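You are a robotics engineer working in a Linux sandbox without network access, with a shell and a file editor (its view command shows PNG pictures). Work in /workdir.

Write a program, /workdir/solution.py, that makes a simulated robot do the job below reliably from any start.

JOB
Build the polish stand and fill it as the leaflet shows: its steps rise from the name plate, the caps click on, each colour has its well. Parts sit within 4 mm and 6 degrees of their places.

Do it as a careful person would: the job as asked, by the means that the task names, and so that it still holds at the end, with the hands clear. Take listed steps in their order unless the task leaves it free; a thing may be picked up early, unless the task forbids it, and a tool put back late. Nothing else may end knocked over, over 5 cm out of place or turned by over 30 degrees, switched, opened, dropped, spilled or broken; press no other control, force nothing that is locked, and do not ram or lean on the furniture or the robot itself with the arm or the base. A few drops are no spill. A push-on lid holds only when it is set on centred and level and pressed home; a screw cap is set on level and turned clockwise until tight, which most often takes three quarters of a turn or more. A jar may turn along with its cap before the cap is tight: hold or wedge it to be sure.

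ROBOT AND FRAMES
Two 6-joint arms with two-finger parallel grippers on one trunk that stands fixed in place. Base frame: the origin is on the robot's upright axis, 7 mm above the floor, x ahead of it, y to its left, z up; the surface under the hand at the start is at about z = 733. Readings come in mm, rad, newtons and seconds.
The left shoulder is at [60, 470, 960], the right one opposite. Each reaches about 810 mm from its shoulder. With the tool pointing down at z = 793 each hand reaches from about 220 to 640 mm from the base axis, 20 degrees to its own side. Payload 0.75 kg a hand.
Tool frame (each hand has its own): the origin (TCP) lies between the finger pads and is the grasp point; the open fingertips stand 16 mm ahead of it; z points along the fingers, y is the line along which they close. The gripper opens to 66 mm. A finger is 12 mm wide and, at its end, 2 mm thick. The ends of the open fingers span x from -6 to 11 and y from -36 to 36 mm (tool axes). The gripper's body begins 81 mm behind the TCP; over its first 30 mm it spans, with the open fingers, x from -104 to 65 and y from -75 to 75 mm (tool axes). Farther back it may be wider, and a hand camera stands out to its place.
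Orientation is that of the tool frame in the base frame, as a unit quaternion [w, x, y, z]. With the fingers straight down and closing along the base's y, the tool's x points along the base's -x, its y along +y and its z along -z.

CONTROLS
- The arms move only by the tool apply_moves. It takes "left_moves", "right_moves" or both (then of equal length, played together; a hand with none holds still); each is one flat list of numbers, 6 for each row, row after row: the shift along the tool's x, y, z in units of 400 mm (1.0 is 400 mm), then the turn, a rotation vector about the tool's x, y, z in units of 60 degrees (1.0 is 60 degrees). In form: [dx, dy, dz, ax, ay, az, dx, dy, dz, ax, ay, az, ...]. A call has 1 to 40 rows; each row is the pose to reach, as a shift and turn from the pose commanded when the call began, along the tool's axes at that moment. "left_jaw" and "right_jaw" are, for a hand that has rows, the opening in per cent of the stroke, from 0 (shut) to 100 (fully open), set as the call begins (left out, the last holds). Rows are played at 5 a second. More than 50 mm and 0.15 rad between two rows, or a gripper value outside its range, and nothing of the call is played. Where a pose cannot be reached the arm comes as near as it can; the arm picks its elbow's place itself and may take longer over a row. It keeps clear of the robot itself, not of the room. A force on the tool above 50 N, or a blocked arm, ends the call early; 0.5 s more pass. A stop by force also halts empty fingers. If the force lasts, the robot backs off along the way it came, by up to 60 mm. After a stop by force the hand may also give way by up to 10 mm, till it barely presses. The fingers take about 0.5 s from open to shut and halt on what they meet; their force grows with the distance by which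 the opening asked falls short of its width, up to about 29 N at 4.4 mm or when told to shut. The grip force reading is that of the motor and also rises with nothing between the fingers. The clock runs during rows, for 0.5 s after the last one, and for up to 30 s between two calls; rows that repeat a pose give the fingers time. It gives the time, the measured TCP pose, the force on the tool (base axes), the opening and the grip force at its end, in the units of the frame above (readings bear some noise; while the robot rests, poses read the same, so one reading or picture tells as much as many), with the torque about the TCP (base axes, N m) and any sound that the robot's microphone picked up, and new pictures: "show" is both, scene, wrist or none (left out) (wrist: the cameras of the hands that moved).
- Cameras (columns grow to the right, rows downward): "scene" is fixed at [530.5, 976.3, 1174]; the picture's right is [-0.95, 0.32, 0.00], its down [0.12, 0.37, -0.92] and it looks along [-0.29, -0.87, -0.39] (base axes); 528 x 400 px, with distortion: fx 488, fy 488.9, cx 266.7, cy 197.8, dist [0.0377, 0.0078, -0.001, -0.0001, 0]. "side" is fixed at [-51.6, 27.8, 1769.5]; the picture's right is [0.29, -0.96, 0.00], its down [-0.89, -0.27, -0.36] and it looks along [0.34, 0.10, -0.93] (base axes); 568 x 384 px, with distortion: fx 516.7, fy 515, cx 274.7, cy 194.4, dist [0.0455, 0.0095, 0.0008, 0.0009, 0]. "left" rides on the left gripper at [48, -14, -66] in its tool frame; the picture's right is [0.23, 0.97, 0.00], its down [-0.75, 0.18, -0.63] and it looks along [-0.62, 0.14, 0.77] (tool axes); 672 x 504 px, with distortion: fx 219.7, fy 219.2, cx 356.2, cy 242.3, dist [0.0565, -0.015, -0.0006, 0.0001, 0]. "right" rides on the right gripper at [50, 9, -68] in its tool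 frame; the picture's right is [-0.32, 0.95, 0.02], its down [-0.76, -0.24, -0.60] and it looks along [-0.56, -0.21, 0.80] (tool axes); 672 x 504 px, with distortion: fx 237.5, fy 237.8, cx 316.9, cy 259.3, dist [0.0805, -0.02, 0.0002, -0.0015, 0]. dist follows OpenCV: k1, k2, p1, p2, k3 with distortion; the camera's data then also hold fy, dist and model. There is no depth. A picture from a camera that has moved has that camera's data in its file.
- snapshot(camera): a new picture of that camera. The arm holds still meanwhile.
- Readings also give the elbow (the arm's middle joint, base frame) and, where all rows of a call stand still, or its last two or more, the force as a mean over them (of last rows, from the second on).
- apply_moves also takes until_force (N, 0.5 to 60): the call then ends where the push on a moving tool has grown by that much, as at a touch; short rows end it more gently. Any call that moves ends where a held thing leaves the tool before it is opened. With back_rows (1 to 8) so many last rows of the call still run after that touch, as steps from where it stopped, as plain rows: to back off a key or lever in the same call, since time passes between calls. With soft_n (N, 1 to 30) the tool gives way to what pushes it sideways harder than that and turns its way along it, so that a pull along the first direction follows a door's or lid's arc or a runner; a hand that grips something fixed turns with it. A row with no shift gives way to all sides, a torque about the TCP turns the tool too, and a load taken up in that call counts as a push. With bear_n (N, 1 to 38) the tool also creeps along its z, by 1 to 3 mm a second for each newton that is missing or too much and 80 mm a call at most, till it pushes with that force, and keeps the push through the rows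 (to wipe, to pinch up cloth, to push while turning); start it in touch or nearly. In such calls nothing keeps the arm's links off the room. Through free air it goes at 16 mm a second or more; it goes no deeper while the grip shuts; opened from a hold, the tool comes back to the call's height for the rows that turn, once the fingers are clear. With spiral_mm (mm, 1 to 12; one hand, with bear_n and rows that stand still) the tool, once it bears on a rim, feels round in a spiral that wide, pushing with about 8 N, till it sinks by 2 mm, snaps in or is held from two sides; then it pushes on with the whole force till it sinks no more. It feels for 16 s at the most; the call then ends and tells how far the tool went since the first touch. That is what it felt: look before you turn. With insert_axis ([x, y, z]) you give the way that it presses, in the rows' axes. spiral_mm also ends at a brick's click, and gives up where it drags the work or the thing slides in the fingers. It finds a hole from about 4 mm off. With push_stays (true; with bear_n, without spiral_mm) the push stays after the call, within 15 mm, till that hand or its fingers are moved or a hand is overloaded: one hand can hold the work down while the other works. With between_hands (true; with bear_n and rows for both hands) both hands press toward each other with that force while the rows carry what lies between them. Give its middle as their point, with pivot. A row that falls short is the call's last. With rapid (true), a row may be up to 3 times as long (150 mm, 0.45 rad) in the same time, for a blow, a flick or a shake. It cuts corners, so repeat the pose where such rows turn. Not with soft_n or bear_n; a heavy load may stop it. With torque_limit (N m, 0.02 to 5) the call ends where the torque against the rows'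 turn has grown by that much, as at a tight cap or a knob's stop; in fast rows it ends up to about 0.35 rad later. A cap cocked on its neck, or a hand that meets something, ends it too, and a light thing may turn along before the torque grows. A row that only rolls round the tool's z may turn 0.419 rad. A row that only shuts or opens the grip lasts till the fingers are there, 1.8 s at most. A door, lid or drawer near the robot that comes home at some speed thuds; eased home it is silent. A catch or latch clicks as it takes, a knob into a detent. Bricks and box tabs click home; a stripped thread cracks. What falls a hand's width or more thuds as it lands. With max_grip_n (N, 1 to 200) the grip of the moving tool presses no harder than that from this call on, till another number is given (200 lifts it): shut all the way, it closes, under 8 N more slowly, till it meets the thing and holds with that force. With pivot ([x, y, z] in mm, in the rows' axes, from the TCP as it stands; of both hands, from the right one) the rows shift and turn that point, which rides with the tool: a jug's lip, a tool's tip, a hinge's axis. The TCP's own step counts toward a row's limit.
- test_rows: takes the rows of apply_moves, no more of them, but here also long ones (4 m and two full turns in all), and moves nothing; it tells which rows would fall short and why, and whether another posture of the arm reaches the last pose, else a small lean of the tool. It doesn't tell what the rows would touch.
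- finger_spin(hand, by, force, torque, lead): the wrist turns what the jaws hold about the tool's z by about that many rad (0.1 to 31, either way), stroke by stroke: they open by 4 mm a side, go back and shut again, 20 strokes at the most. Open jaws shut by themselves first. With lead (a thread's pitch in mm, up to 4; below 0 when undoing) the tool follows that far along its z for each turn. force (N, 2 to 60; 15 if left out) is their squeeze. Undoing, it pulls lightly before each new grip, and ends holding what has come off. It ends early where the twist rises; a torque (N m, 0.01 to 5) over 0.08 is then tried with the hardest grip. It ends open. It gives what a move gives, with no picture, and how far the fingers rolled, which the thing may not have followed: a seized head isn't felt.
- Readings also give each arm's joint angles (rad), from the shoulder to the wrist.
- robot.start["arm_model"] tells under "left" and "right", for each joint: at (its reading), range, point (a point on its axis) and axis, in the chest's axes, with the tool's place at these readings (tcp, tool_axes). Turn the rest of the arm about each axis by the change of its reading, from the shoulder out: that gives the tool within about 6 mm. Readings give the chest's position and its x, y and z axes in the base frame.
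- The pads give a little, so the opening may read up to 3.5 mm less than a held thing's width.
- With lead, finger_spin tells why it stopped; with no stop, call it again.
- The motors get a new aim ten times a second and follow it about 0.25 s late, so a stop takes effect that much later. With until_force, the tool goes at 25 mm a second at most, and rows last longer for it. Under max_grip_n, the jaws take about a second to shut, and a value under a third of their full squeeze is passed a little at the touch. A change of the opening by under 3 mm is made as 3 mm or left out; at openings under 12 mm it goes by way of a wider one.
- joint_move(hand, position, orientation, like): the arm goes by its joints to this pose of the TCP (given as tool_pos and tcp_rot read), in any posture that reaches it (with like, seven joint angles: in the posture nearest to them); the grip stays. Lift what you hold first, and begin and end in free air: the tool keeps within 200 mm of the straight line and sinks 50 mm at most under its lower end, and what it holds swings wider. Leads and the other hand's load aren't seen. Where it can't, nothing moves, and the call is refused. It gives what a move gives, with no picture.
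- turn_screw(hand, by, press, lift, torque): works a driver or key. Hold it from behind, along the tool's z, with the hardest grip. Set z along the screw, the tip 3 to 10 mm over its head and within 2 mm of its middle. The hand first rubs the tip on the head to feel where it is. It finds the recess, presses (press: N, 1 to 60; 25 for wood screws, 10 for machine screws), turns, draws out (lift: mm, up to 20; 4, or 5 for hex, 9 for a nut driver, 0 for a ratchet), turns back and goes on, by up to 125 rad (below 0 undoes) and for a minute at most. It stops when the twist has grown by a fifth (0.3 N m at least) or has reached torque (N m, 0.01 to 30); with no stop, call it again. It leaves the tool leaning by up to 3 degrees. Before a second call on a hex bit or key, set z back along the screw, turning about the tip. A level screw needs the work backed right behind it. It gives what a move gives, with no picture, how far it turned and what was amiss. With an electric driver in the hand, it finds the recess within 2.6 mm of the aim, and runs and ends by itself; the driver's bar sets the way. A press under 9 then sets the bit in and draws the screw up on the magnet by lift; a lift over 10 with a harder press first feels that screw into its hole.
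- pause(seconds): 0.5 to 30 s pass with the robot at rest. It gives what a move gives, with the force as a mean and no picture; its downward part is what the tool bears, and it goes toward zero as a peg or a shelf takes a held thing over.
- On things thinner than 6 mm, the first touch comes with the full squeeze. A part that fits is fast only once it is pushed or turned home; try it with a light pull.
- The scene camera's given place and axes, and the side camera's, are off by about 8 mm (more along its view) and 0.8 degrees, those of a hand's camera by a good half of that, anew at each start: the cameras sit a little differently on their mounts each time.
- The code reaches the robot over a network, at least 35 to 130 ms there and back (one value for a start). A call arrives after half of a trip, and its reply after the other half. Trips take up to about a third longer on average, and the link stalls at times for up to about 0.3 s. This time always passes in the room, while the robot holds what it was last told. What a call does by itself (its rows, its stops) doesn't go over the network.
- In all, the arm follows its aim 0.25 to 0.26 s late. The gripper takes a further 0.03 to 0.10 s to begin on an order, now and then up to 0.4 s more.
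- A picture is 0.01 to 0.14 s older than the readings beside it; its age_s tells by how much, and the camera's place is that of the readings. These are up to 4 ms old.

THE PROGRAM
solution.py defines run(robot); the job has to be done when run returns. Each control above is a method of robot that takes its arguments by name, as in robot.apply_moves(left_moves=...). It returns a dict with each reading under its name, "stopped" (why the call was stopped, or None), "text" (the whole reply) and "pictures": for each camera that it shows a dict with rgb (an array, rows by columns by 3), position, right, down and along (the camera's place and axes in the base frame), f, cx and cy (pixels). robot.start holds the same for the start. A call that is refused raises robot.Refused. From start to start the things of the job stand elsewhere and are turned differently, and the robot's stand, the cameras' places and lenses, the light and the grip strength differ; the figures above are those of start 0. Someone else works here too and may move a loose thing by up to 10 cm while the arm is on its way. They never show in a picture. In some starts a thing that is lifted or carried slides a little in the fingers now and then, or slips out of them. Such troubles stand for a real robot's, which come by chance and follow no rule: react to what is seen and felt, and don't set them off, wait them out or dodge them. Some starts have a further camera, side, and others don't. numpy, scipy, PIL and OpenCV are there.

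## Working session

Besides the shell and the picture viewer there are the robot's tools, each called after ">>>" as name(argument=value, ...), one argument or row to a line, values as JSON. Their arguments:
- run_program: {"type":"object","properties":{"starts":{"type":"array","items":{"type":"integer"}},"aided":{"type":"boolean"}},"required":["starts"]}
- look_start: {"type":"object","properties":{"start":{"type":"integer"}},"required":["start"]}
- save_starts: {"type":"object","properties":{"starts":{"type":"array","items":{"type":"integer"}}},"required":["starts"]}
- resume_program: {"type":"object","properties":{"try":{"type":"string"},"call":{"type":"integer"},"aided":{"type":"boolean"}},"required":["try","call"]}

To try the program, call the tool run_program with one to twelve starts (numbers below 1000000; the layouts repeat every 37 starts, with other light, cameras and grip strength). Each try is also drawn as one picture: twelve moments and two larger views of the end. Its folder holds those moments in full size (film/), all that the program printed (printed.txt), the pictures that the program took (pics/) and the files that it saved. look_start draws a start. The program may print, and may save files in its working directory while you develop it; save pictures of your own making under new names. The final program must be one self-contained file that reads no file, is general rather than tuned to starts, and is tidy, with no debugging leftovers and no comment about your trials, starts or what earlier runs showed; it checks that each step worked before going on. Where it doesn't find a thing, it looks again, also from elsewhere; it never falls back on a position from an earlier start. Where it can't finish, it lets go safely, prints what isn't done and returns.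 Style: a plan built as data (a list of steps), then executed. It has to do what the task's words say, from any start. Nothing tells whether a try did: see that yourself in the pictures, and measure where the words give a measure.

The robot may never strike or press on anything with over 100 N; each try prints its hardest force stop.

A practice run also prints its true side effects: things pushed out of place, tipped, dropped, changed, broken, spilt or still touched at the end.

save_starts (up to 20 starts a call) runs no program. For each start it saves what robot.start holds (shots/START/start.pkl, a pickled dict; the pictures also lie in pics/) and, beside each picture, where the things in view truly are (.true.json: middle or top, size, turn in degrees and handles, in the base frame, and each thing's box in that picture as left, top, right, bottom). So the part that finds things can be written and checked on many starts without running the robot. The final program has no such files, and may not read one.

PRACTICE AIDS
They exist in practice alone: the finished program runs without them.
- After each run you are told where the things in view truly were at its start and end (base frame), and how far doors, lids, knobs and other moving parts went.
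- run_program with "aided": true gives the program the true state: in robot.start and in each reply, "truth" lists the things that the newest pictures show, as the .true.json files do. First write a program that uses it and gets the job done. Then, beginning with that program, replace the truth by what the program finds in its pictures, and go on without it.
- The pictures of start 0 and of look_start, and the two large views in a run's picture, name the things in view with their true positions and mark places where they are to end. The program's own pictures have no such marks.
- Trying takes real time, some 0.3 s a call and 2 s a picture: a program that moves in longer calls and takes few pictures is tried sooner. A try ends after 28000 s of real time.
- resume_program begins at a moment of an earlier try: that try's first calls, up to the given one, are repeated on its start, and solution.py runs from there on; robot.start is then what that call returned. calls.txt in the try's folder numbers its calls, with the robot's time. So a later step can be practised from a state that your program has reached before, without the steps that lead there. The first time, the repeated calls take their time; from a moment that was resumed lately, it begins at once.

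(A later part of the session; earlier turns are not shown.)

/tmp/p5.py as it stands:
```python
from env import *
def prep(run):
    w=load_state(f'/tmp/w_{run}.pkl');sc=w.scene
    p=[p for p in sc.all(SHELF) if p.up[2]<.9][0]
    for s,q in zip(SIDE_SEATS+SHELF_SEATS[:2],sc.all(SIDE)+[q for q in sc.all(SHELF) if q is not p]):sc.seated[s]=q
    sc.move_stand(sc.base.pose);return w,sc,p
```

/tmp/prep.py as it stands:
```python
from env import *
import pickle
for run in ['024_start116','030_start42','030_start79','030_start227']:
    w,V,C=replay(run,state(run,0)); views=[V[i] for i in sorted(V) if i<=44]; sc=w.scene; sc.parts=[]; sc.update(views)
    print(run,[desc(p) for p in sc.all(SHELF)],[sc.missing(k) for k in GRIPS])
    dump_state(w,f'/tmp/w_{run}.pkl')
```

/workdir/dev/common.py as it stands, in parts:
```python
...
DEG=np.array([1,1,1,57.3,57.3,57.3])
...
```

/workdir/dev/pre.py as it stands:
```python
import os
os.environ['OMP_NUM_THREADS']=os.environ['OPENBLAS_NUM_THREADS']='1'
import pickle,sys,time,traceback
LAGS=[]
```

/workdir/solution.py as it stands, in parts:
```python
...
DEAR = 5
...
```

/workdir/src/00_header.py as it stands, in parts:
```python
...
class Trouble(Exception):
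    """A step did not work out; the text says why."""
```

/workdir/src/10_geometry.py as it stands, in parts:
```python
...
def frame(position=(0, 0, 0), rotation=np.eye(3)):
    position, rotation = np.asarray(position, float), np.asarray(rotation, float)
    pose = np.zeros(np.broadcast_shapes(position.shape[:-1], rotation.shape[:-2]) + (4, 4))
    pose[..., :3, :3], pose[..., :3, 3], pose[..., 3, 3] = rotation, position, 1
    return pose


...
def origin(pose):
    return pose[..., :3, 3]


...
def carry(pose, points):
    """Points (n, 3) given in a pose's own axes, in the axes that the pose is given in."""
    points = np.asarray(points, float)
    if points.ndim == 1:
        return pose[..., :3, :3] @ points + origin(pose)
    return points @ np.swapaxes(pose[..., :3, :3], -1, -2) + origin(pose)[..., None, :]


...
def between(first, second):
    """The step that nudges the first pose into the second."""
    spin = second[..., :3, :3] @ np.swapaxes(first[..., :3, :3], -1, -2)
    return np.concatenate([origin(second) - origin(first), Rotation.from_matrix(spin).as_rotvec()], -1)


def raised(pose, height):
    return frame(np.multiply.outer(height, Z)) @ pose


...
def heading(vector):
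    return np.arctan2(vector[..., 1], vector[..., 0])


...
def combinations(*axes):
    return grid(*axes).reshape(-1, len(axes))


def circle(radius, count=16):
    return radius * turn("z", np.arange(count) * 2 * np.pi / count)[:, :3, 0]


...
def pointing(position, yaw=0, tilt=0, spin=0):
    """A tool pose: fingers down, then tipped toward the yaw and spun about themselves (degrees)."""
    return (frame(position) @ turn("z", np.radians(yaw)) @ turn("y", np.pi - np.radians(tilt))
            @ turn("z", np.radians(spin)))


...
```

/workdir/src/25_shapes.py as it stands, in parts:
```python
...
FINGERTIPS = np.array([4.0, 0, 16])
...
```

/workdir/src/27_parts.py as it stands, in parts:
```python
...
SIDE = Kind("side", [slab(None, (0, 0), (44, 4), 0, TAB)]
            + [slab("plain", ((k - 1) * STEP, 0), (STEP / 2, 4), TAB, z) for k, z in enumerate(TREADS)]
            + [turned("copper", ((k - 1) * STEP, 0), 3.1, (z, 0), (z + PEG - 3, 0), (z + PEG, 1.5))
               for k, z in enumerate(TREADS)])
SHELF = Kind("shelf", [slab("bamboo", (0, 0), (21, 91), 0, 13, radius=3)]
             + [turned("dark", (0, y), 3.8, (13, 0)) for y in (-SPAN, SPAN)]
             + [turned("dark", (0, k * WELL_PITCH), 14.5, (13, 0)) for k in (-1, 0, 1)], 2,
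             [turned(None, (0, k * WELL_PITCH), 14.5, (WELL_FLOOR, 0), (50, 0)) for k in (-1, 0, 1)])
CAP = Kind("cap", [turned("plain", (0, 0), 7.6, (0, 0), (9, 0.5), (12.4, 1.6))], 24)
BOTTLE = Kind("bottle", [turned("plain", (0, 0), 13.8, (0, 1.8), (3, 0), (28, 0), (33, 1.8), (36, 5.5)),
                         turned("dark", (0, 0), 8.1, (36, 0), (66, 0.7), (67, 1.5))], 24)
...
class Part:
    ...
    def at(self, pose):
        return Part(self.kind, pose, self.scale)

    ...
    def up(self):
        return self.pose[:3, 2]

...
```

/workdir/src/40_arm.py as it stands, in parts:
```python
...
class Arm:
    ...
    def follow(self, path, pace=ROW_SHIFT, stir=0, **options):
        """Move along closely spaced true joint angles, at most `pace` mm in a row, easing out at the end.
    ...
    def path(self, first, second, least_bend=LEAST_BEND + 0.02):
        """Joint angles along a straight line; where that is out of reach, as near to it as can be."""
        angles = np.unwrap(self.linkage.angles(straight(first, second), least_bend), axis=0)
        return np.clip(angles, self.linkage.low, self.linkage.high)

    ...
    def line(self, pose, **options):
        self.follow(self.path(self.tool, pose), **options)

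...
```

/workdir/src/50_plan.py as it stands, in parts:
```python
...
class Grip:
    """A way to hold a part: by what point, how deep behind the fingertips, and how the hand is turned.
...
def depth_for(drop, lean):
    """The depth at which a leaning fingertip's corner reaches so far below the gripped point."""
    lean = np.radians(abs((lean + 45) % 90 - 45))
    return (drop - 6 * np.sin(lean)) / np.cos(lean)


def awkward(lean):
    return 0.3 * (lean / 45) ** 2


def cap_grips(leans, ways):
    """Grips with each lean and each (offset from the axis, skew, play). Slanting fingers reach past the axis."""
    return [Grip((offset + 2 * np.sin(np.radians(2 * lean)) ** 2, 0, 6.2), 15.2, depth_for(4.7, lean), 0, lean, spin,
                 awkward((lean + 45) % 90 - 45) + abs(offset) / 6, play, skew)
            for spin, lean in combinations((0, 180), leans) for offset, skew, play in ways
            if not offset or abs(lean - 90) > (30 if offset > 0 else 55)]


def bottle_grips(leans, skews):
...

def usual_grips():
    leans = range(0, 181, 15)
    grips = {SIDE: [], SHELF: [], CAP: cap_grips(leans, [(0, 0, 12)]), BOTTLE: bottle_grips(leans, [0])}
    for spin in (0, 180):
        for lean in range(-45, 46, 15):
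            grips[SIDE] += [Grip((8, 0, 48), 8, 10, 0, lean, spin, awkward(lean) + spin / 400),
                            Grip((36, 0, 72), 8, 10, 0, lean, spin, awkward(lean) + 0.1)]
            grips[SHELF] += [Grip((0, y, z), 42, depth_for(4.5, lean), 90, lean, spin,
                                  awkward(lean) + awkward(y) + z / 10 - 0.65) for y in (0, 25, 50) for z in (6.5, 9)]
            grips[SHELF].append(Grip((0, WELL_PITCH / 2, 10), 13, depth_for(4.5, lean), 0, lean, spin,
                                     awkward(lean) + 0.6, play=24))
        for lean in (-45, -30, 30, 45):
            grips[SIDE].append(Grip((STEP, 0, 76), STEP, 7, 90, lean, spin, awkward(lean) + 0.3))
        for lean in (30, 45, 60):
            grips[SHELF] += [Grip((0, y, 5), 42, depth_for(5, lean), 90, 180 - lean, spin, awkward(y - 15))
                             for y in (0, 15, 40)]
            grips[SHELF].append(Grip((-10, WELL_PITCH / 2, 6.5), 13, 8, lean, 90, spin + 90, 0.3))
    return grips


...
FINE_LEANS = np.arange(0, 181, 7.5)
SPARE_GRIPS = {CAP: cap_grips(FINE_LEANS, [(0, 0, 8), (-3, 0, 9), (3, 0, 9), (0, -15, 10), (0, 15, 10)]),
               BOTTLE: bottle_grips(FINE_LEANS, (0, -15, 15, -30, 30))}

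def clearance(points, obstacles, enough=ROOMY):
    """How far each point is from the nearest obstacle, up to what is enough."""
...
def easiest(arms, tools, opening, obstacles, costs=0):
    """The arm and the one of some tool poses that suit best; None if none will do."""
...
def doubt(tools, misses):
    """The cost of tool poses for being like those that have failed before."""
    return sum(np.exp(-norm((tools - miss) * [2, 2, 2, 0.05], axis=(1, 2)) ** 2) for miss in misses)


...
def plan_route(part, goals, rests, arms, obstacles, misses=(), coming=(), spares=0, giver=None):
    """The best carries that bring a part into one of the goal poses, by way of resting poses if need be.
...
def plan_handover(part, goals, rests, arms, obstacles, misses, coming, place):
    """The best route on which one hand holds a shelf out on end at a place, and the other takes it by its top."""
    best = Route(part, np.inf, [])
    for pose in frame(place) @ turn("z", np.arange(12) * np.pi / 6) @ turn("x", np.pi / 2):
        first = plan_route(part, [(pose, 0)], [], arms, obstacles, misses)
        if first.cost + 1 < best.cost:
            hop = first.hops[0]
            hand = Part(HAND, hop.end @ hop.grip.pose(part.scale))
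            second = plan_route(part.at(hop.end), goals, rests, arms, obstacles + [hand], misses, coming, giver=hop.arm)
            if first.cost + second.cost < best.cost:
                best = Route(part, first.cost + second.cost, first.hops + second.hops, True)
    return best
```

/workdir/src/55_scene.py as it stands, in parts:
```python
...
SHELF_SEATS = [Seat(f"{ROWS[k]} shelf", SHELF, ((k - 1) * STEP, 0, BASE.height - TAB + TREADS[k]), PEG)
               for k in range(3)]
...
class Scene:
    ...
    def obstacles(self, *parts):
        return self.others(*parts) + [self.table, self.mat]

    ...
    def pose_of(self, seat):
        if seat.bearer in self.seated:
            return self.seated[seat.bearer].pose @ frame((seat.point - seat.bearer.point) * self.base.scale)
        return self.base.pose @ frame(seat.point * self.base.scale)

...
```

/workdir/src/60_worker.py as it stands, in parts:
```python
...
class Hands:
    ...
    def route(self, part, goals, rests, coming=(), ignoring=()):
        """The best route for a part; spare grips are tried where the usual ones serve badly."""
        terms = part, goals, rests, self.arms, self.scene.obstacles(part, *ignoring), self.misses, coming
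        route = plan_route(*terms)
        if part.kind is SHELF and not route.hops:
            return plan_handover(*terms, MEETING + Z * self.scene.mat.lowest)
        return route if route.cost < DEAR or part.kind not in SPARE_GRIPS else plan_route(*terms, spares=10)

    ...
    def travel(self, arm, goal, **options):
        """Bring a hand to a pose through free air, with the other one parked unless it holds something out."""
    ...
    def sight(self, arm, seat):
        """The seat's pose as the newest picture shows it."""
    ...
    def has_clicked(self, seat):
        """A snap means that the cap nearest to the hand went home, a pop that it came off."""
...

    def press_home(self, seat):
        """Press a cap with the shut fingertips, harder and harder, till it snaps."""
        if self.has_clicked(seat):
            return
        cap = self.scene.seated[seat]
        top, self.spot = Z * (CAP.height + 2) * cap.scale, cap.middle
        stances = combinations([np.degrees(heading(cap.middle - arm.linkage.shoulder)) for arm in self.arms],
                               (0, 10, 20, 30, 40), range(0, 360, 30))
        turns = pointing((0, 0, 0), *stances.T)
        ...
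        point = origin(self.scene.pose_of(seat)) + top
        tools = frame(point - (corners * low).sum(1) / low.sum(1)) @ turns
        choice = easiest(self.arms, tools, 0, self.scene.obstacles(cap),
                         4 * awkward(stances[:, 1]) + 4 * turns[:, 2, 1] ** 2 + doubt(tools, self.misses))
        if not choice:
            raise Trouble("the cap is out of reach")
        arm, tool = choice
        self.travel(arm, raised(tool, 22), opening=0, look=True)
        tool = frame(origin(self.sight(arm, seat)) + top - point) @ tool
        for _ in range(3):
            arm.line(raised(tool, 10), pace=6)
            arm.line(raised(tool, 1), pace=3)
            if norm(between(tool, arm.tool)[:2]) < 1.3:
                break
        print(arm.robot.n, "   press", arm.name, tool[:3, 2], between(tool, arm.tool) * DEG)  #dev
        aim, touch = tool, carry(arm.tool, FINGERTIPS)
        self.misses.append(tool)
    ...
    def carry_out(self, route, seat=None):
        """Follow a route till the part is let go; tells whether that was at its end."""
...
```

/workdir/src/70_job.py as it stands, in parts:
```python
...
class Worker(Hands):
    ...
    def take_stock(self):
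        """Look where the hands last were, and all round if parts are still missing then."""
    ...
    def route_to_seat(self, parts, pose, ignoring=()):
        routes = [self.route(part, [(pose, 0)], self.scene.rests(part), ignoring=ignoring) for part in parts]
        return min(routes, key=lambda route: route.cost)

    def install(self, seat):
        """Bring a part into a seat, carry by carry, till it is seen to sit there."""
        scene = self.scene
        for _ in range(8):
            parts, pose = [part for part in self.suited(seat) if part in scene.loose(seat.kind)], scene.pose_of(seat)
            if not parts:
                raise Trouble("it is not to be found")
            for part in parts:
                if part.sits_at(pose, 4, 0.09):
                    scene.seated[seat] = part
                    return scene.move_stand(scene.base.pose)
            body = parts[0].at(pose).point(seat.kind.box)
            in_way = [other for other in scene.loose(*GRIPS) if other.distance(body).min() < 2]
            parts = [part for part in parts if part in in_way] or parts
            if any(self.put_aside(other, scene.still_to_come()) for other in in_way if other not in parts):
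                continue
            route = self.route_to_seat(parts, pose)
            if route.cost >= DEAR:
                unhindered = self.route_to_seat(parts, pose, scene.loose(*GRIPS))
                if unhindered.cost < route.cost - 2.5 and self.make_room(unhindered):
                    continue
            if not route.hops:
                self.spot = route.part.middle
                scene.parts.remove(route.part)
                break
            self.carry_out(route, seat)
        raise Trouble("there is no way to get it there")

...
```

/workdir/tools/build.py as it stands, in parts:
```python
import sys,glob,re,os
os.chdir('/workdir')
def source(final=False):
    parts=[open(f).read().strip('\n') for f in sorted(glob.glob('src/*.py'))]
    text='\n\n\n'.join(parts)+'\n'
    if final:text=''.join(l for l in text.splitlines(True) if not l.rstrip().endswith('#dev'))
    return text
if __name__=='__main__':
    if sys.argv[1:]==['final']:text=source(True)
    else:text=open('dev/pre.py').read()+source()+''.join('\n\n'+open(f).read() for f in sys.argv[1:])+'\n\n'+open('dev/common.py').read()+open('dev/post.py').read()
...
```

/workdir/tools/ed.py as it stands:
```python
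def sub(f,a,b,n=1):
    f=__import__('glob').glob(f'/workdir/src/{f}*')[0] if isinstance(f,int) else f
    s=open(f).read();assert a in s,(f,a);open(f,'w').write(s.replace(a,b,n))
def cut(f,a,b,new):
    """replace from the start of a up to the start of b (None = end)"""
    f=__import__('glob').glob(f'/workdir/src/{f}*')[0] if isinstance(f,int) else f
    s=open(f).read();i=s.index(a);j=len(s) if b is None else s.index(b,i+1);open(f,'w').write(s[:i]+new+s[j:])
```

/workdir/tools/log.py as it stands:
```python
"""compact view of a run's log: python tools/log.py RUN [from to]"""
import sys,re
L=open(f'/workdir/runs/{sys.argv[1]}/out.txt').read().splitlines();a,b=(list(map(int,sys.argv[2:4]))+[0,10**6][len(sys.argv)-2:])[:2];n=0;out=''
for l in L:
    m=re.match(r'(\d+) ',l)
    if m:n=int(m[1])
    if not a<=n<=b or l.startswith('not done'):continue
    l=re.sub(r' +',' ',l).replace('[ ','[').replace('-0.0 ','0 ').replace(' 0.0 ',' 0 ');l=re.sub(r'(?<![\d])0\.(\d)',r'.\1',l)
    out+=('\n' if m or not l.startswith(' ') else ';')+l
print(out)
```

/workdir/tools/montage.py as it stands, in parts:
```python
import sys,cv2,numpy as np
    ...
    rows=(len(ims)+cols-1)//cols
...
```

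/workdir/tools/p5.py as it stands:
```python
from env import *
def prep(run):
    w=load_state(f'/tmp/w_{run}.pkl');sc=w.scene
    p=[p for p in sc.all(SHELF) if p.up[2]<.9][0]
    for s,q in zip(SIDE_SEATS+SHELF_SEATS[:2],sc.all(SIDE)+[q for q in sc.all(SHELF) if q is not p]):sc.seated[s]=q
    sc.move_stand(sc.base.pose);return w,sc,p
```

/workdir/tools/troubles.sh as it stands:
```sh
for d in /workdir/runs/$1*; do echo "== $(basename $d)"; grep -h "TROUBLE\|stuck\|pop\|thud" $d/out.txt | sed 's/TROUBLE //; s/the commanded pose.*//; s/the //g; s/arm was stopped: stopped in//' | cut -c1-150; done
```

```bash
cd /workdir && ./py - <<'E'
from ed import *
sub(50,'''def usual_grips():
    leans = range(0, 181, 15)
    grips = {SIDE: [], SHELF: [], CAP: cap_grips(leans, [(0, 0, 12)]), BOTTLE: bottle_grips(leans, [0])}
''','''def underside_grips(leans, skews, play):
    """Grips on a shelf that is the wrong way up."""
    return [Grip((0, y, 5), 42, depth_for(5 - abs(skew) / 4, lean), 90, 180 - lean, spin, awkward(y - 15), play, skew)
            for spin, lean, skew, y in combinations((0, 180), leans, skews, (0, 15, 40))]


def usual_grips():
    leans = range(0, 181, 15)
    grips = {SIDE: [], SHELF: underside_grips((30, 45, 60), [0], 12),
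             CAP: cap_grips(leans, [(0, 0, 12)]), BOTTLE: bottle_grips(leans, [0])}
''')
sub(50,'''            grips[SHELF] += [Grip((0, y, 5), 42, depth_for(5, lean), 90, 180 - lean, spin, awkward(y - 15))
                             for y in (0, 15, 40)]
''','')
sub(50,"BOTTLE: bottle_grips(FINE_LEANS, (0, -15, 15, -30, 30))}","BOTTLE: bottle_grips(FINE_LEANS, (0, -15, 15, -30, 30)),\n               SHELF: underside_grips((15, 30), (0, -5, 5, -9, 9), 8)}")
sub(50,"first = plan_route(part, [(pose, 0)], [], arms, obstacles, misses)","first = plan_route(part, [(pose, 0)], [], arms, obstacles, misses, spares=10)")
sub(60,"""        return route if route.cost < DEAR or part.kind not in SPARE_GRIPS else plan_route(*terms, spares=10)""","""        return plan_route(*terms, spares=10) if route.cost >= DEAR and part.kind.round else route""")
E
./py /tmp/prep.py >/dev/null; ./py - <<'E'
from env import *
exec(open('tools/p5.py').read())
for run in ['030_start42','030_start79','030_start227','024_start116']:
    w,sc,p=prep(run)
    t=time.time();r=w.route_to_seat([p],sc.pose_of(SHELF_SEATS[2]));print(run,r.cost,r.handover,' | '.join(map(hd,r.hops)),time.time()-t,r.hops and (r.hops[0].grip.skew,r.hops[0].grip.play))
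for d in (-2,3,6,9,15):
    q=p.at(frame(np.array([-.97,-.23,0])*d)@p.pose);sc.parts[sc.parts.index(p)]=q
    r=w.route_to_seat([q],sc.pose_of(SHELF_SEATS[2]));print(d,r.cost,r.handover,' | '.join(map(hd,r.hops)),r.hops and r.hops[0].grip.skew);sc.parts[sc.parts.index(q)]=p
E
```

```text
030_start42 5.11338624945755 True l g[ 0 15  5] w42 t18>45 [380   0 988]L | r g[ 0 25  6] w42 t60>30 [293  76 754] | l g[ 0 50  6] w42 t15>15 [464 240 841] 4.7868359088897705 (np.float64(0.0), 12)
030_start79 4.38698070262652 True l g[ 0 15  5] w42 t14>60 [380   0 988]L | r g[ 0 25  6] w42 t75>15 [295  18 754] | l g[0 0 6] w42 t15>15 [464 240 840] 4.679120063781738 (np.float64(0.0), 12)
030_start227 4.496279045392118 True l g[ 0 15  5] w42 t26>60 [380   0 988]L | r g[ 0 25  6] w42 t75>15 [294  37 754] | l g[ 0 25  6] w42 t15>15 [464 240 841] 4.903206825256348 (np.float64(0.0), 12)
024_start116 inf False  4.356942653656006 []
-2 inf False  []
3 inf False  []
6 6.621797673999211 True l g[0 0 5] w42 t15>75 [380   0 988]L | r g[ 0 25  6] w42 t75>15 [295  18 754] | l g[0 0 6] w42 t15>15 [464 240 841] 0.15707963267948966
9 6.272605363269463 True l g[ 0 15  5] w42 t15>75 [380   0 988]L | r g[ 0 25  6] w42 t75>15 [295  18 754] | l g[ 0 25  6] w42 t15>15 [464 240 841] 0.08726646259971647
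15 5.362136343071898 True l g[ 0 15  5] w42 t15>75 [380   0 988]L | r g[ 0 25  6] w42 t75>15 [295  18 754] | l g[ 0 25  6] w42 t15>15 [464 240 841] 0.0
```

```bash
cd /workdir && ./py - <<'E'
from ed import *
cut(50,'def underside_grips','    for spin in (0, 180):','''def usual_grips():
    leans = range(0, 181, 15)
    grips = {SIDE: [], SHELF: [], CAP: cap_grips(leans, [(0, 0, 12)]), BOTTLE: bottle_grips(leans, [0])}
''')
sub(50,'''        for lean in (30, 45, 60):
''','''        for lean in (30, 45, 60):
            grips[SHELF] += [Grip((0, y, 5), 42, depth_for(5, lean), 90, 180 - lean, spin, awkward(y - 15))
                             for y in (0, 15, 40)]
''')
sub(50,",\n               SHELF: underside_grips((15, 30), (0, -5, 5, -9, 9), 8)}","}")
sub(50,"first = plan_route(part, [(pose, 0)], [], arms, obstacles, misses, spares=10)","first = plan_route(part, [(pose, 0)], [], arms, obstacles, misses)")
sub(60,"""        return plan_route(*terms, spares=10) if route.cost >= DEAR and part.kind.round else route""","""        return route if route.cost < DEAR or part.kind not in SPARE_GRIPS else plan_route(*terms, spares=10)""")
cut(60,'    def press_home(self, seat):','        tool = frame(origin(self.sight(arm, seat)) + top - point) @ tool','''    def point_at(self, part, point):
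        """Bring shut fingertips over a point on top of a part; gives the arm and the pose in which they touch it."""
        stances = combinations([np.degrees(heading(point - arm.linkage.shoulder)) for arm in self.arms],
                               (0, 10, 20, 30, 40), range(0, 360, 30))
        turns = pointing((0, 0, 0), *stances.T)
        corners = carry(turns, FINGERTIPS + combinations((-6, 6), (-2, 2), [0]))
        low = np.exp(-2 * (corners[..., 2:] - corners[..., 2:].min(1, keepdims=True)))
        tools = frame(point - (corners * low).sum(1) / low.sum(1)) @ turns
        self.spot = part.middle
        choice = easiest(self.arms, tools, 0, self.scene.obstacles(part),
                         4 * awkward(stances[:, 1]) + 4 * turns[:, 2, 1] ** 2 + doubt(tools, self.misses))
        if not choice:
            raise Trouble(f"the {part.kind.name} is out of reach")
        self.travel(choice[0], raised(choice[1], 22), opening=0, look=True)
        return choice

    def pull_out(self, shelf):
        """Drag a shelf, with the fingertips on top of it, away from what leaves the hand no room."""
        shifts = circle(25)
        shift = shifts[clearance(shelf.point(SHELF.box) + shifts[:, None], self.scene.fixtures).min(1).argmax()]
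        arm, tool = self.point_at(shelf, shelf.middle + Z * SHELF.height / 2)
        arm.line(tool, pace=3)
        arm.follow(arm.path(raised(tool, -5), frame(shift - 5 * Z) @ tool), pace=2)
        print("    pulled", between(tool, arm.tool) * DEG, arm.force)  #dev
        arm.line(raised(arm.tool, 30), pace=8)
        shelf.pose = frame(shift) @ shelf.pose

    def press_home(self, seat):
        """Press a cap with the shut fingertips, harder and harder, till it snaps."""
        if self.has_clicked(seat):
            return
        cap = self.scene.seated[seat]
        top = Z * (CAP.height + 2) * cap.scale
        point = origin(self.scene.pose_of(seat)) + top
        arm, tool = self.point_at(cap, point)
''')
sub(70,'''            if not route.hops:
                self.spot = route.part.middle
                scene.parts.remove(route.part)
                break
            self.carry_out(route, seat)
''','''            if route.hops:
                self.carry_out(route, seat)
            elif seat.kind is SHELF and abs(route.part.up[2]) > 0.9:
                self.pull_out(route.part)
                self.take_stock()
            else:
                self.spot = route.part.middle
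                scene.parts.remove(route.part)
                break
''')
E
./py /tmp/prep.py >/dev/null; ./py - <<'E'
from env import *
exec(open('tools/p5.py').read())
w,sc,p=prep('024_start116')
for d in (15,20,25,30):
    q=p.at(frame(np.array([-.97,-.23,0])*d)@p.pose);sc.parts[sc.parts.index(p)]=q
    r=w.route_to_seat([q],sc.pose_of(SHELF_SEATS[2]));print(d,r.cost,r.handover,' | '.join(map(hd,r.hops)));sc.parts[sc.parts.index(q)]=p
E
python tools/build.py
```

```text
15 inf False 
20 5.840358191160979 True l g[ 0 15  5] w42 t30>60 [380   0 988]L | r g[ 0 25  6] w42 t75>15 [295  18 754] | l g[0 0 6] w42 t15>15 [464 240 841]
25 5.065766249781698 True l g[ 0 15  5] w42 t30>60 [380   0 988]L | r g[ 0 25  6] w42 t75>15 [295  18 754] | l g[0 0 6] w42 t15>15 [464 240 841]
30 5.260835963576816 True l g[0 0 5] w42 t30>60 [380   0 988]L | r g[ 0 25  6] w42 t75>15 [295  18 754] | l g[0 0 6] w42 t15>15 [464 240 841]
2263 lines
```

```bash
cd /workdir && ./py - <<'E'
from ed import *
cut(60,'    def pull_out(self, shelf):','    def press_home','')
sub(70,'''    def install(self, seat):''','''    def pull_out(self, shelf):
        """Drag a shelf away from a fixture that leaves the hand no room; tells whether there was one."""
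        body, shifts = shelf.point(SHELF.box), circle(25)
        if abs(shelf.up[2]) < 0.9 or clearance(body, self.scene.fixtures).min() > 25:
            return False
        shift = shifts[clearance(body + shifts[:, None], self.scene.fixtures, 50).min(1).argmax()]
        arm, tool = self.point_at(shelf, shelf.middle + Z * SHELF.height / 2)
        arm.line(tool, pace=3)
        arm.follow(arm.path(raised(tool, -5), frame(shift) @ raised(tool, -5)), pace=2)
        print("    pulled", between(tool, arm.tool) * DEG, arm.force)  #dev
        arm.line(raised(arm.tool, 30), pace=8)
        shelf.pose = frame(shift) @ shelf.pose
        self.take_stock()
        return True

    def install(self, seat):''')
sub(70,'''            elif seat.kind is SHELF and abs(route.part.up[2]) > 0.9:
                self.pull_out(route.part)
                self.take_stock()
            else:
''','''            elif not (seat.kind is SHELF and self.pull_out(route.part)):
''')
E
python tools/build.py
```

```text
2264 lines
```

>>> run_program(
  starts=[116,42,79,227,301,44,47],
  aided=true,
)

```text
start 116: the program ran to its end; ended at 1228 s after 509 calls; force stops 0; side effects: none; picture: runs/031_start116/film.png
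truly, at the start (base frame, mm): stepped side middle [411.0, 416.0, 807.0], turned 93.0 degrees; stepped side middle [413.0, 372.0, 807.0], turned 93.0 degrees; bamboo shelf middle [578.0, 330.0, 752.0], turned -76.0 degrees; gel polish bottle middle [584.0, 159.0, 758.0], turned 82.0 degrees; gel polish bottle middle [366.0, -134.0, 778.0], turned 120.0 degrees; gel polish bottle middle [373.0, 19.0, 787.0], turned 124.0 degrees; bamboo shelf middle [296.0, 216.0, 761.0], turned 94.0 degrees; gel polish bottle middle [417.0, -134.0, 778.0], turned -89.0 degrees; gel polish bottle middle [471.0, 2.0, 787.0], turned 139.0 degrees; gel polish bottle middle [450.0, 88.0, 787.0], turned -67.0 degrees; bamboo shelf middle [317.0, 22.0, 761.0], turned 101.0 degrees; gel polish bottle middle [350.0, 101.0, 787.0], turned -101.0 degrees; gel polish bottle middle [310.0, -107.0, 778.0], turned 114.0 degrees; gel polish bottle middle [549.0, 31.0, 778.0], turned 126.0 degrees; peg cap middle [257.0, 538.0, 761.0], turned 35.0 degrees; peg cap middle [353.0, 632.0, 752.0], turned -146.0 degrees
truly, at the end (base frame, mm): stepped side middle [414.0, 313.0, 810.0], turned -87.0 degrees; stepped side middle [422.0, 165.0, 810.0], turned -87.0 degrees; bamboo shelf middle [460.0, 242.0, 848.0], turned 93.0 degrees; gel polish bottle middle [371.0, 279.0, 822.0], turned -97.0 degrees; gel polish bottle middle [374.0, 238.0, 822.0], turned -144.0 degrees; gel polish bottle middle [376.0, 198.0, 822.0], turned 145.0 degrees; bamboo shelf middle [374.0, 238.0, 793.0], turned 93.0 degrees; gel polish bottle middle [414.0, 281.0, 850.0], turned 4.0 degrees; gel polish bottle middle [416.0, 240.0, 850.0], turned 176.0 degrees; gel polish bottle middle [418.0, 200.0, 850.0], turned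 -47.0 degrees; bamboo shelf middle [417.0, 240.0, 821.0], turned 93.0 degrees; gel polish bottle middle [458.0, 283.0, 878.0], turned 120.0 degrees; gel polish bottle middle [459.0, 243.0, 878.0], turned -139.0 degrees; gel polish bottle middle [461.0, 202.0, 878.0], turned -168.0 degrees; peg cap middle [414.0, 313.0, 833.0], turned 179.0 degrees; peg cap middle [371.0, 311.0, 806.0], turned -2.0 degrees
2 troubles; ALL DONE cpu 72 mem 227

start 42: the program ran to its end; ended at 1107 s after 465 calls; force stops 0; side effects: none; picture: runs/031_start42/film.png
truly, at the start (base frame, mm): stepped side middle [411.0, 416.0, 807.0], turned 93.0 degrees; stepped side middle [413.0, 372.0, 807.0], turned 93.0 degrees; bamboo shelf middle [618.0, 403.0, 827.0], turned -9.0 degrees; gel polish bottle middle [600.0, 172.0, 758.0], turned 82.0 degrees; gel polish bottle middle [366.0, -134.0, 778.0], turned 120.0 degrees; gel polish bottle middle [373.0, 19.0, 787.0], turned 124.0 degrees; bamboo shelf middle [296.0, 216.0, 761.0], turned 94.0 degrees; gel polish bottle middle [417.0, -134.0, 778.0], turned -89.0 degrees; gel polish bottle middle [471.0, 3.0, 787.0], turned 139.0 degrees; gel polish bottle middle [450.0, 88.0, 787.0], turned -67.0 degrees; bamboo shelf middle [317.0, 22.0, 761.0], turned 101.0 degrees; gel polish bottle middle [350.0, 101.0, 787.0], turned -101.0 degrees; gel polish bottle middle [310.0, -107.0, 778.0], turned 114.0 degrees; gel polish bottle middle [549.0, 32.0, 778.0], turned 126.0 degrees; peg cap middle [257.0, 538.0, 761.0], turned 35.0 degrees; peg cap middle [353.0, 632.0, 752.0], turned -146.0 degrees
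truly, at the end (base frame, mm): stepped side middle [422.0, 166.0, 810.0], turned -87.0 degrees; stepped side middle [414.0, 314.0, 810.0], turned -87.0 degrees; bamboo shelf middle [459.0, 243.0, 848.0], turned 93.0 degrees; gel polish bottle middle [373.0, 278.0, 822.0], turned -91.0 degrees; gel polish bottle middle [375.0, 237.0, 822.0], turned -168.0 degrees; gel polish bottle middle [376.0, 197.0, 822.0], turned 150.0 degrees; bamboo shelf middle [417.0, 240.0, 821.0], turned 93.0 degrees; gel polish bottle middle [415.0, 281.0, 850.0], turned -83.0 degrees; gel polish bottle middle [417.0, 240.0, 850.0], turned -30.0 degrees; gel polish bottle middle [419.0, 200.0, 850.0], turned -55.0 degrees; bamboo shelf middle [374.0, 238.0, 793.0], turned 93.0 degrees; gel polish bottle middle [458.0, 282.0, 878.0], turned 172.0 degrees; gel polish bottle middle [459.0, 243.0, 878.0], turned 49.0 degrees; gel polish bottle middle [462.0, 202.0, 878.0], turned 159.0 degrees; peg cap middle [414.0, 314.0, 833.0], turned -156.0 degrees; peg cap middle [379.0, 163.0, 806.0], turned 21.0 degrees
2 troubles; ALL DONE cpu 74 mem 227

start 79: the program ran to its end; ended at 1073 s after 460 calls; force stops 0; side effects: none; picture: runs/031_start79/film.png
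truly, at the start (base frame, mm): stepped side middle [411.0, 416.0, 807.0], turned 93.0 degrees; stepped side middle [413.0, 372.0, 807.0], turned 93.0 degrees; bamboo shelf middle [580.0, 394.0, 811.0], turned 4.0 degrees; gel polish bottle middle [589.0, 140.0, 759.0], turned -89.0 degrees; gel polish bottle middle [366.0, -134.0, 778.0], turned 120.0 degrees; gel polish bottle middle [373.0, 19.0, 787.0], turned 124.0 degrees; bamboo shelf middle [296.0, 216.0, 761.0], turned 94.0 degrees; gel polish bottle middle [417.0, -134.0, 778.0], turned -89.0 degrees; gel polish bottle middle [471.0, 2.0, 787.0], turned 139.0 degrees; gel polish bottle middle [450.0, 88.0, 787.0], turned -67.0 degrees; bamboo shelf middle [317.0, 22.0, 761.0], turned 101.0 degrees; gel polish bottle middle [350.0, 101.0, 787.0], turned -101.0 degrees; gel polish bottle middle [310.0, -107.0, 778.0], turned 114.0 degrees; gel polish bottle middle [549.0, 31.0, 778.0], turned 126.0 degrees; peg cap middle [257.0, 538.0, 761.0], turned 35.0 degrees; peg cap middle [353.0, 632.0, 752.0], turned -146.0 degrees
truly, at the end (base frame, mm): stepped side middle [421.0, 165.0, 810.0], turned -87.0 degrees; stepped side middle [414.0, 313.0, 810.0], turned -87.0 degrees; bamboo shelf middle [460.0, 242.0, 848.0], turned 93.0 degrees; gel polish bottle middle [373.0, 279.0, 822.0], turned -172.0 degrees; gel polish bottle middle [375.0, 238.0, 822.0], turned -173.0 degrees; gel polish bottle middle [376.0, 198.0, 822.0], turned -138.0 degrees; bamboo shelf middle [375.0, 238.0, 793.0], turned 93.0 degrees; gel polish bottle middle [415.0, 281.0, 850.0], turned -88.0 degrees; gel polish bottle middle [416.0, 240.0, 850.0], turned 171.0 degrees; gel polish bottle middle [418.0, 200.0, 850.0], turned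 -48.0 degrees; bamboo shelf middle [417.0, 240.0, 821.0], turned 93.0 degrees; gel polish bottle middle [458.0, 283.0, 878.0], turned -87.0 degrees; gel polish bottle middle [460.0, 243.0, 878.0], turned 80.0 degrees; gel polish bottle middle [461.0, 202.0, 878.0], turned -134.0 degrees; peg cap middle [464.0, 167.0, 861.0], turned -129.0 degrees; peg cap middle [371.0, 311.0, 806.0], turned 11.0 degrees
1 troubles; ALL DONE cpu 66 mem 227

start 227: the program ran to its end; ended at 1234 s after 508 calls; force stops 0; side effects: none; picture: runs/031_start227/film.png
truly, at the start (base frame, mm): stepped side middle [411.0, 416.0, 807.0], turned 93.0 degrees; stepped side middle [413.0, 372.0, 807.0], turned 93.0 degrees; bamboo shelf middle [605.0, 417.0, 823.0], turned 2.0 degrees; gel polish bottle middle [601.0, 125.0, 759.0], turned -84.0 degrees; gel polish bottle middle [366.0, -134.0, 778.0], turned 120.0 degrees; gel polish bottle middle [373.0, 19.0, 787.0], turned 124.0 degrees; bamboo shelf middle [296.0, 216.0, 761.0], turned 94.0 degrees; gel polish bottle middle [417.0, -134.0, 778.0], turned -89.0 degrees; gel polish bottle middle [471.0, 3.0, 787.0], turned 139.0 degrees; gel polish bottle middle [450.0, 88.0, 787.0], turned -67.0 degrees; bamboo shelf middle [317.0, 22.0, 761.0], turned 101.0 degrees; gel polish bottle middle [350.0, 101.0, 787.0], turned -101.0 degrees; gel polish bottle middle [310.0, -107.0, 778.0], turned 114.0 degrees; gel polish bottle middle [549.0, 32.0, 778.0], turned 126.0 degrees; peg cap middle [257.0, 538.0, 761.0], turned 35.0 degrees; peg cap middle [353.0, 632.0, 752.0], turned -146.0 degrees
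truly, at the end (base frame, mm): stepped side middle [414.0, 313.0, 810.0], turned -87.0 degrees; stepped side middle [422.0, 166.0, 810.0], turned -87.0 degrees; bamboo shelf middle [460.0, 242.0, 848.0], turned 93.0 degrees; gel polish bottle middle [372.0, 279.0, 822.0], turned -164.0 degrees; gel polish bottle middle [374.0, 237.0, 822.0], turned -172.0 degrees; gel polish bottle middle [376.0, 198.0, 822.0], turned -144.0 degrees; bamboo shelf middle [375.0, 238.0, 793.0], turned 93.0 degrees; gel polish bottle middle [415.0, 280.0, 850.0], turned 6.0 degrees; gel polish bottle middle [417.0, 241.0, 850.0], turned 164.0 degrees; gel polish bottle middle [420.0, 200.0, 850.0], turned -57.0 degrees; bamboo shelf middle [417.0, 240.0, 821.0], turned 93.0 degrees; gel polish bottle middle [457.0, 283.0, 878.0], turned -68.0 degrees; gel polish bottle middle [459.0, 243.0, 878.0], turned -161.0 degrees; gel polish bottle middle [462.0, 201.0, 878.0], turned 172.0 degrees; peg cap middle [456.0, 316.0, 861.0], turned 164.0 degrees; peg cap middle [371.0, 311.0, 806.0], turned 10.0 degrees
1 troubles; ALL DONE cpu 65 mem 227

start 301: the program ran to its end; ended at 1047 s after 446 calls; force stops 0; side effects: none; picture: runs/031_start301/film.png
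truly, at the start (base frame, mm): stepped side middle [411.0, 416.0, 807.0], turned 93.0 degrees; stepped side middle [413.0, 372.0, 807.0], turned 93.0 degrees; bamboo shelf middle [569.0, 345.0, 752.0], turned -73.0 degrees; gel polish bottle middle [602.0, 160.0, 758.0], turned 73.0 degrees; gel polish bottle middle [366.0, -134.0, 778.0], turned 120.0 degrees; gel polish bottle middle [373.0, 19.0, 787.0], turned 124.0 degrees; bamboo shelf middle [296.0, 216.0, 761.0], turned 94.0 degrees; gel polish bottle middle [417.0, -134.0, 778.0], turned -89.0 degrees; gel polish bottle middle [471.0, 2.0, 787.0], turned 139.0 degrees; gel polish bottle middle [450.0, 88.0, 787.0], turned -67.0 degrees; bamboo shelf middle [317.0, 22.0, 761.0], turned 101.0 degrees; gel polish bottle middle [350.0, 101.0, 787.0], turned -101.0 degrees; gel polish bottle middle [310.0, -107.0, 778.0], turned 114.0 degrees; gel polish bottle middle [549.0, 31.0, 778.0], turned 126.0 degrees; peg cap middle [257.0, 538.0, 761.0], turned 35.0 degrees; peg cap middle [353.0, 632.0, 752.0], turned -146.0 degrees
truly, at the end (base frame, mm): stepped side middle [421.0, 166.0, 810.0], turned -87.0 degrees; stepped side middle [414.0, 314.0, 810.0], turned -87.0 degrees; bamboo shelf middle [460.0, 243.0, 848.0], turned -87.0 degrees; gel polish bottle middle [374.0, 278.0, 822.0], turned -51.0 degrees; gel polish bottle middle [376.0, 238.0, 822.0], turned -146.0 degrees; gel polish bottle middle [378.0, 198.0, 822.0], turned 168.0 degrees; bamboo shelf middle [375.0, 238.0, 793.0], turned 93.0 degrees; gel polish bottle middle [416.0, 282.0, 850.0], turned 6.0 degrees; gel polish bottle middle [417.0, 241.0, 850.0], turned 171.0 degrees; gel polish bottle middle [419.0, 200.0, 850.0], turned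 -50.0 degrees; bamboo shelf middle [417.0, 241.0, 821.0], turned 93.0 degrees; gel polish bottle middle [458.0, 283.0, 878.0], turned -103.0 degrees; gel polish bottle middle [459.0, 243.0, 878.0], turned 166.0 degrees; gel polish bottle middle [461.0, 202.0, 878.0], turned 104.0 degrees; peg cap middle [414.0, 314.0, 833.0], turned -97.0 degrees; peg cap middle [372.0, 312.0, 806.0], turned 11.0 degrees
1 troubles; ALL DONE cpu 67 mem 226

start 44: the program ran to its end; ended at 1993 s after 742 calls; force stops 0; side effects: ps green was dropped, not set down; picture: runs/031_start44/film.png
truly, at the start (base frame, mm): stepped side middle [557.0, 314.0, 807.0], turned 84.0 degrees; stepped side middle [552.0, 267.0, 807.0], turned 84.0 degrees; bamboo shelf middle [425.0, 359.0, 757.0], turned 84.0 degrees; gel polish bottle middle [626.0, 18.0, 785.0], turned 6.0 degrees; gel polish bottle middle [470.0, -275.0, 755.0], turned 174.0 degrees; gel polish bottle middle [571.0, -83.0, 785.0], turned -49.0 degrees; bamboo shelf middle [405.0, 154.0, 757.0], turned 80.0 degrees; gel polish bottle middle [594.0, -201.0, 785.0], turned -133.0 degrees; gel polish bottle middle [546.0, -29.0, 785.0], turned 89.0 degrees; gel polish bottle middle [456.0, -43.0, 785.0], turned 72.0 degrees; bamboo shelf middle [378.0, -63.0, 757.0], turned 83.0 degrees; gel polish bottle middle [687.0, 94.0, 769.0], turned -30.0 degrees; gel polish bottle middle [459.0, -95.0, 785.0], turned -160.0 degrees; gel polish bottle middle [510.0, -66.0, 785.0], turned 172.0 degrees; peg cap middle [497.0, 437.0, 757.0], turned 161.0 degrees; peg cap middle [444.0, 523.0, 747.0], turned 175.0 degrees
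truly, at the end (base frame, mm): stepped side middle [523.0, 51.0, 810.0], turned -96.0 degrees; stepped side middle [539.0, 208.0, 810.0], turned -96.0 degrees; bamboo shelf middle [531.0, 130.0, 821.0], turned -95.0 degrees; gel polish bottle middle [590.0, 391.0, 785.0], turned 0.0 degrees; gel polish bottle middle [505.0, -164.0, 785.0], turned -175.0 degrees; gel polish bottle middle [571.0, -83.0, 785.0], turned -49.0 degrees; bamboo shelf middle [486.0, 134.0, 791.0], turned -96.0 degrees; gel polish bottle middle [594.0, -201.0, 785.0], turned -133.0 degrees; gel polish bottle middle [546.0, -29.0, 785.0], turned 89.0 degrees; gel polish bottle middle [456.0, -42.0, 785.0], turned 72.0 degrees; bamboo shelf middle [576.0, 125.0, 850.0], turned 84.0 degrees; gel polish bottle middle [666.0, 151.0, 757.0], turned 91.0 degrees; gel polish bottle middle [459.0, -95.0, 785.0], turned -160.0 degrees; gel polish bottle middle [510.0, -66.0, 785.0], turned 172.0 degrees; peg cap middle [539.0, 208.0, 834.0], turned 18.0 degrees; peg cap middle [478.0, 55.0, 805.0], turned -24.0 degrees
11 troubles; not done: put in the left bottle of the top shelf cpu 169 mem 227

start 47: the program ran to its end; ended at 1153 s after 488 calls; force stops 0; side effects: none; picture: runs/031_start47/film.png
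truly, at the start (base frame, mm): stepped side middle [516.0, 189.0, 804.0], turned 85.0 degrees; stepped side middle [511.0, 144.0, 804.0], turned 85.0 degrees; bamboo shelf middle [389.0, 334.0, 758.0], turned 105.0 degrees; gel polish bottle middle [639.0, -61.0, 757.0], turned 70.0 degrees; gel polish bottle middle [502.0, -341.0, 775.0], turned -129.0 degrees; gel polish bottle middle [424.0, -131.0, 784.0], turned -139.0 degrees; bamboo shelf middle [374.0, 32.0, 758.0], turned 92.0 degrees; gel polish bottle middle [499.0, -164.0, 784.0], turned 128.0 degrees; gel polish bottle middle [425.0, -324.0, 775.0], turned -34.0 degrees; gel polish bottle middle [465.0, -205.0, 784.0], turned 86.0 degrees; bamboo shelf middle [369.0, -176.0, 758.0], turned 84.0 degrees; gel polish bottle middle [650.0, 99.0, 755.0], turned -92.0 degrees; gel polish bottle middle [554.0, -337.0, 775.0], turned 30.0 degrees; gel polish bottle middle [632.0, -196.0, 764.0], turned 91.0 degrees; peg cap middle [621.0, 380.0, 748.0], turned -109.0 degrees; peg cap middle [583.0, 309.0, 757.0], turned 82.0 degrees
truly, at the end (base frame, mm): stepped side middle [491.0, -63.0, 807.0], turned -95.0 degrees; stepped side middle [504.0, 86.0, 807.0], turned -95.0 degrees; bamboo shelf middle [497.0, 11.0, 818.0], turned 85.0 degrees; gel polish bottle middle [457.0, 56.0, 820.0], turned 138.0 degrees; gel polish bottle middle [453.0, 15.0, 820.0], turned -73.0 degrees; gel polish bottle middle [450.0, -26.0, 820.0], turned -75.0 degrees; bamboo shelf middle [454.0, 15.0, 790.0], turned 85.0 degrees; gel polish bottle middle [500.0, 51.0, 848.0], turned -155.0 degrees; gel polish bottle middle [496.0, 10.0, 848.0], turned 51.0 degrees; gel polish bottle middle [493.0, -31.0, 848.0], turned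 176.0 degrees; bamboo shelf middle [540.0, 8.0, 846.0], turned 85.0 degrees; gel polish bottle middle [543.0, 50.0, 876.0], turned -15.0 degrees; gel polish bottle middle [540.0, 8.0, 876.0], turned -24.0 degrees; gel polish bottle middle [537.0, -34.0, 876.0], turned -131.0 degrees; peg cap middle [534.0, -67.0, 859.0], turned 172.0 degrees; peg cap middle [491.0, -63.0, 831.0], turned 2.0 degrees
1 troubles; ALL DONE cpu 60 mem 228
```

```bash
cd /workdir; cp -r src /tmp/src_031; sh tools/troubles.sh 031 | cut -c1-200; grep -h -E "HOP|stuck|TROUBLE|closed|HEARD|STOCK" runs/031_start44/out.txt | head -40 | cut -c1-260
```

```text
== 031_start116
   stuck shelf [579.5 329.5 750.9] yaw 14.0 tilt 179.8 s 0.971 sup 0.85 n 585
118  fit left side: side does not go in
157  fit bottom shelf: shelf is not where it was
== 031_start227
118  fit left side: side does not go in
== 031_start301
   stuck shelf [570.5 344.6 749.6] yaw 16.9 tilt 179.5 s 0.970 sup 0.80 n 564
243  put on left cap of middle shelf: cap is not where it was
== 031_start42
106  fit bottom shelf: shelf is not where it was
368  put in middle bottle of middle shelf: left arm stopped in row 6 (left hand): held thing left tool; 
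== 031_start44
131  fit left side: side does not sit right
347  put on left cap of top shelf: cap does not go in
    HEARD thud
419  put in left bottle of top shelf: bottle does not sit right
453  put in left bottle of top shelf: it is not to be found
489  put in left bottle of top shelf: there is no way to get it there
528  put in left bottle of top shelf: it is not to be found
564  put in left bottle of top shelf: it is not to be found
599  put in left bottle of top shelf: it is not to be found
634  put in left bottle of top shelf: it is not to be found
669  put in left bottle of top shelf: there is no way to get it there
705  put in left bottle of top shelf: it is not to be found
== 031_start47
171  fit left side: side does not sit right
== 031_start79
45  lay parts out: bottle is not where it was
44 STOCK 36 [0, 0, 0, 0]
44 HOP bottle [ 471.0 -277.7  755.2] yaw 176.3 tilt 89.8 s 1.035 sup 0.86 n 332 2.0 r g[ 0  0 51] w16 t45>45 [ 507 -167  751]
    closed 15.3 [ 0.3 -1.0 -1.1 -0.2  0.0 -0.2]
56 HOP bottle [627.8  13.4 785.0] yaw -0.7 tilt 0.2 s 1.035 sup 0.72 n 471 2.5 l g[ 0  0 51] w16 t45>45 [589 386 750]
    closed 15.3 [-0.6 -1.1  0.5 -0.1  0.1  0.0]
69 HOP bottle [689.3  89.6 769.2] yaw -1.7 tilt 61.0 s 1.035 sup 0.80 n 310 6.3 l g[ 0  0 17] w28 t46>15 [532 397 765]L | l g[ 0  0 50] w16 t33>60 [505 375 751]
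    closed 27.1 [ 0.4 -1.8 -0.1 -0.3 -0.1 -0.2]
81 HOP bottle [503.0 377.2 765.1] yaw 25.0 tilt 92.2 s 1.035 sup 0.80 n 310 3.7 l g[ 0  0 50] w16 t35>60 [505 375 751]
    closed 15.3 [ 2.0  0.2  1.2  0.1 -0.3  0.3]
96 HOP side [560.3 309.7 805.9] yaw 174.0 tilt 0.6 s 1.035 sup 0.68 n 919 2.5 l g[36  0 72] w8 t30>30 [530  43 754]
    closed 6.9 [-0.1  0.4 -1.5 -0.1 -0.1  0.2]
115 HOP side [555.0 262.6 806.0] yaw 173.6 tilt 0.2 s 1.035 sup 0.65 n 944 1.4 l g[36  0 72] w8 t15>15 [548 200 755]
    closed 7.0 [ 1.9 -0.1  0.4  0.0 -0.6 -0.3]
131 TROUBLE  fit the left side: the side does not sit right
134 STOCK 3 [0, 0, 0, 0]
134 HOP side [541.6 201.3 816.3] yaw -6.5 tilt 6.7 s 1.035 sup 0.65 n 944 1.1 l g[ 8  0 48] w8 t8>15 [548 202 754]
    closed 7.0 [ 0.6 -0.1 -1.6  0.1 -0.1  0.1]
158 HOP shelf [407.3 150.4 757.4] yaw -10.0 tilt 0.2 s 1.035 sup 0.84 n 1095 1.1 l g[0 0 6] w42 t0>0 [494 129 785]
    closed 42.9 [ 1.8 -1.7  0.5 -0.2 -0.1  0.1]
173 HOP shelf [428.0 354.6 757.2] yaw -6.3 tilt 0.1 s 1.035 sup 0.83 n 1083 1.2 l g[0 0 6] w42 t15>15 [539 123 815]
    closed 42.8 [ 2.4 -1.0  0.2 -0.2 -0.4  0.2]
188 HOP shelf [380.3 -65.9 757.5] yaw -7.4 tilt 0.4 s 1.035 sup 0.84 n 1078 1.8 l g[ 0 25  6] w42 t30>30 [582 117 844]
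    closed 43.0 [ 2.5 -1.9  1.0 -0.4 -0.5  0.1]
203 HOP cap [447.4 518.2 747.1] yaw -1.8 tilt 0.5 s 1.035 sup 0.85 n 104 1.1 l g[0 0 6] w15 t14>15 [482  50 799]
    closed 14.8 [ 1.3  0.0  0.3 -0.2 -0.4  0.3]
    HEARD snap
227 HOP cap [533.5 437.2 756.6] yaw 3.0 tilt 0.3 s 1.035 sup 0.71 n 100 1.0 l g[0 0 6] w15 t0>0 [501 207 798]
    closed 14.7 [ 2.1  0.2  0.5 -0.0 -0.5  0.1]
    HEARD snap
247 HOP cap [550.0 519.4 746.5] yaw -0.4 tilt 0.2 s 1.035 sup 0.80 n 110 1.3 l g[0 0 6] w15 t15>15 [527  46 828]
    closed 14.8 [ 2.7  0.8  1.5  0.1 -0.5  0.1]
    HEARD snap
269 HOP cap [500.2 432.8 756.6] yaw 0.1 tilt 0.3 s 1.035 sup 0.78 n 111 1.1 l g[0 0 6] w15 t0>0 [543 203 828]
    closed 14.8 [-1.7  1.5 -0.3  0.3 -0.1  0.2]
    HEARD snap
293 HOP cap [650.6 273.8 757.1] yaw 5.5 tilt 0.3 s 1.035 sup 0.75 n 92 1.5 l g[1 0 6] w15 t30>30 [572  41 858]
    closed 14.7 [0.5 0.2 0.5 0.1 0.1 0.3]
    HEARD snap
320 HOP cap [710.7 332.7 748.8] yaw -7.4 tilt 0.4 s 1.035 sup 0.81 n 119 1.7 l g[1 0 6] w15 t30>30 [589 198 857]
    closed 17.6 [-0.4  0.2  1.4 -0.2 -0.1 -0.2]
```

```bash
cd /workdir && python tools/log.py 031_start44 392 490 | cut -c1-220 | grep -v "stand \[" | head -70; python tools/log.py 031_start44 115 158 | cut -c1-160
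```

```text
399 STEP put in the left bottle of the top shelf cpu 46
399 HOP bottle [502.9 373.4 786.0] yaw -51.2 tilt .6 s 1.035 sup .80 n 310 1.1 l g[0 0 54] w16 t14>15 [585 163 847]; refit bottle [1.7 2.9 -.2 .1 -.1 .4] .79 45; refit bottle [.3 -.6 -.2 0 -.2 -.1] .73 46; closed 15.1 [-
419 TROUBLE put in the left bottle of the top shelf: the bottle does not sit right
453 STOCK 33 [0, 0, 0, 1]
453 STEP put in the left bottle of the top shelf cpu 55
453 TROUBLE put in the left bottle of the top shelf: it is not to be found
489 STOCK 34 [0, 0, 0, 0]
489 STEP put in the left bottle of the top shelf cpu 69
489 TROUBLE put in the left bottle of the top shelf: there is no way to get it there

115 STEP fit the left side cpu 29
115 HOP side [555.0 262.6 806.0] yaw 173.6 tilt .2 s 1.035 sup .65 n 944 1.4 l g[36 0 72] w8 t15>15 [548 200 755]; refit side [.4 .5 0 .0 -.2 .0] .88 45; refit 
131 TROUBLE fit the left side: the side does not sit right
131 STEP find the parts cpu 29; stand [-.4 .6 -.6 0 .0 -.2] .63 126; refit bottle [-1.0 -.6 .1 .4 -.1 .3] .83 64; refit side [-.1 .8 2.9 .2 .2 .3] .56 398; refi
134 STOCK 3 [0, 0, 0, 0]
134 STEP fit the left side cpu 30
134 HOP side [541.6 201.3 816.3] yaw -6.5 tilt 6.7 s 1.035 sup .65 n 944 1.1 l g[8 0 48] w8 t8>15 [548 202 754]; refit side [.3 -.9 .2 -.4 .2 .0] .79 112; refit
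158 STEP fit the bottom shelf cpu 31
158 HOP shelf [407.3 150.4 757.4] yaw -10.0 tilt .2 s 1.035 sup .84 n 1095 1.1 l g[0 0 6] w42 t0>0 [494 129 785]; refit shelf [.4 .2 .3 0 0 -.0] .92 200; refit 
```

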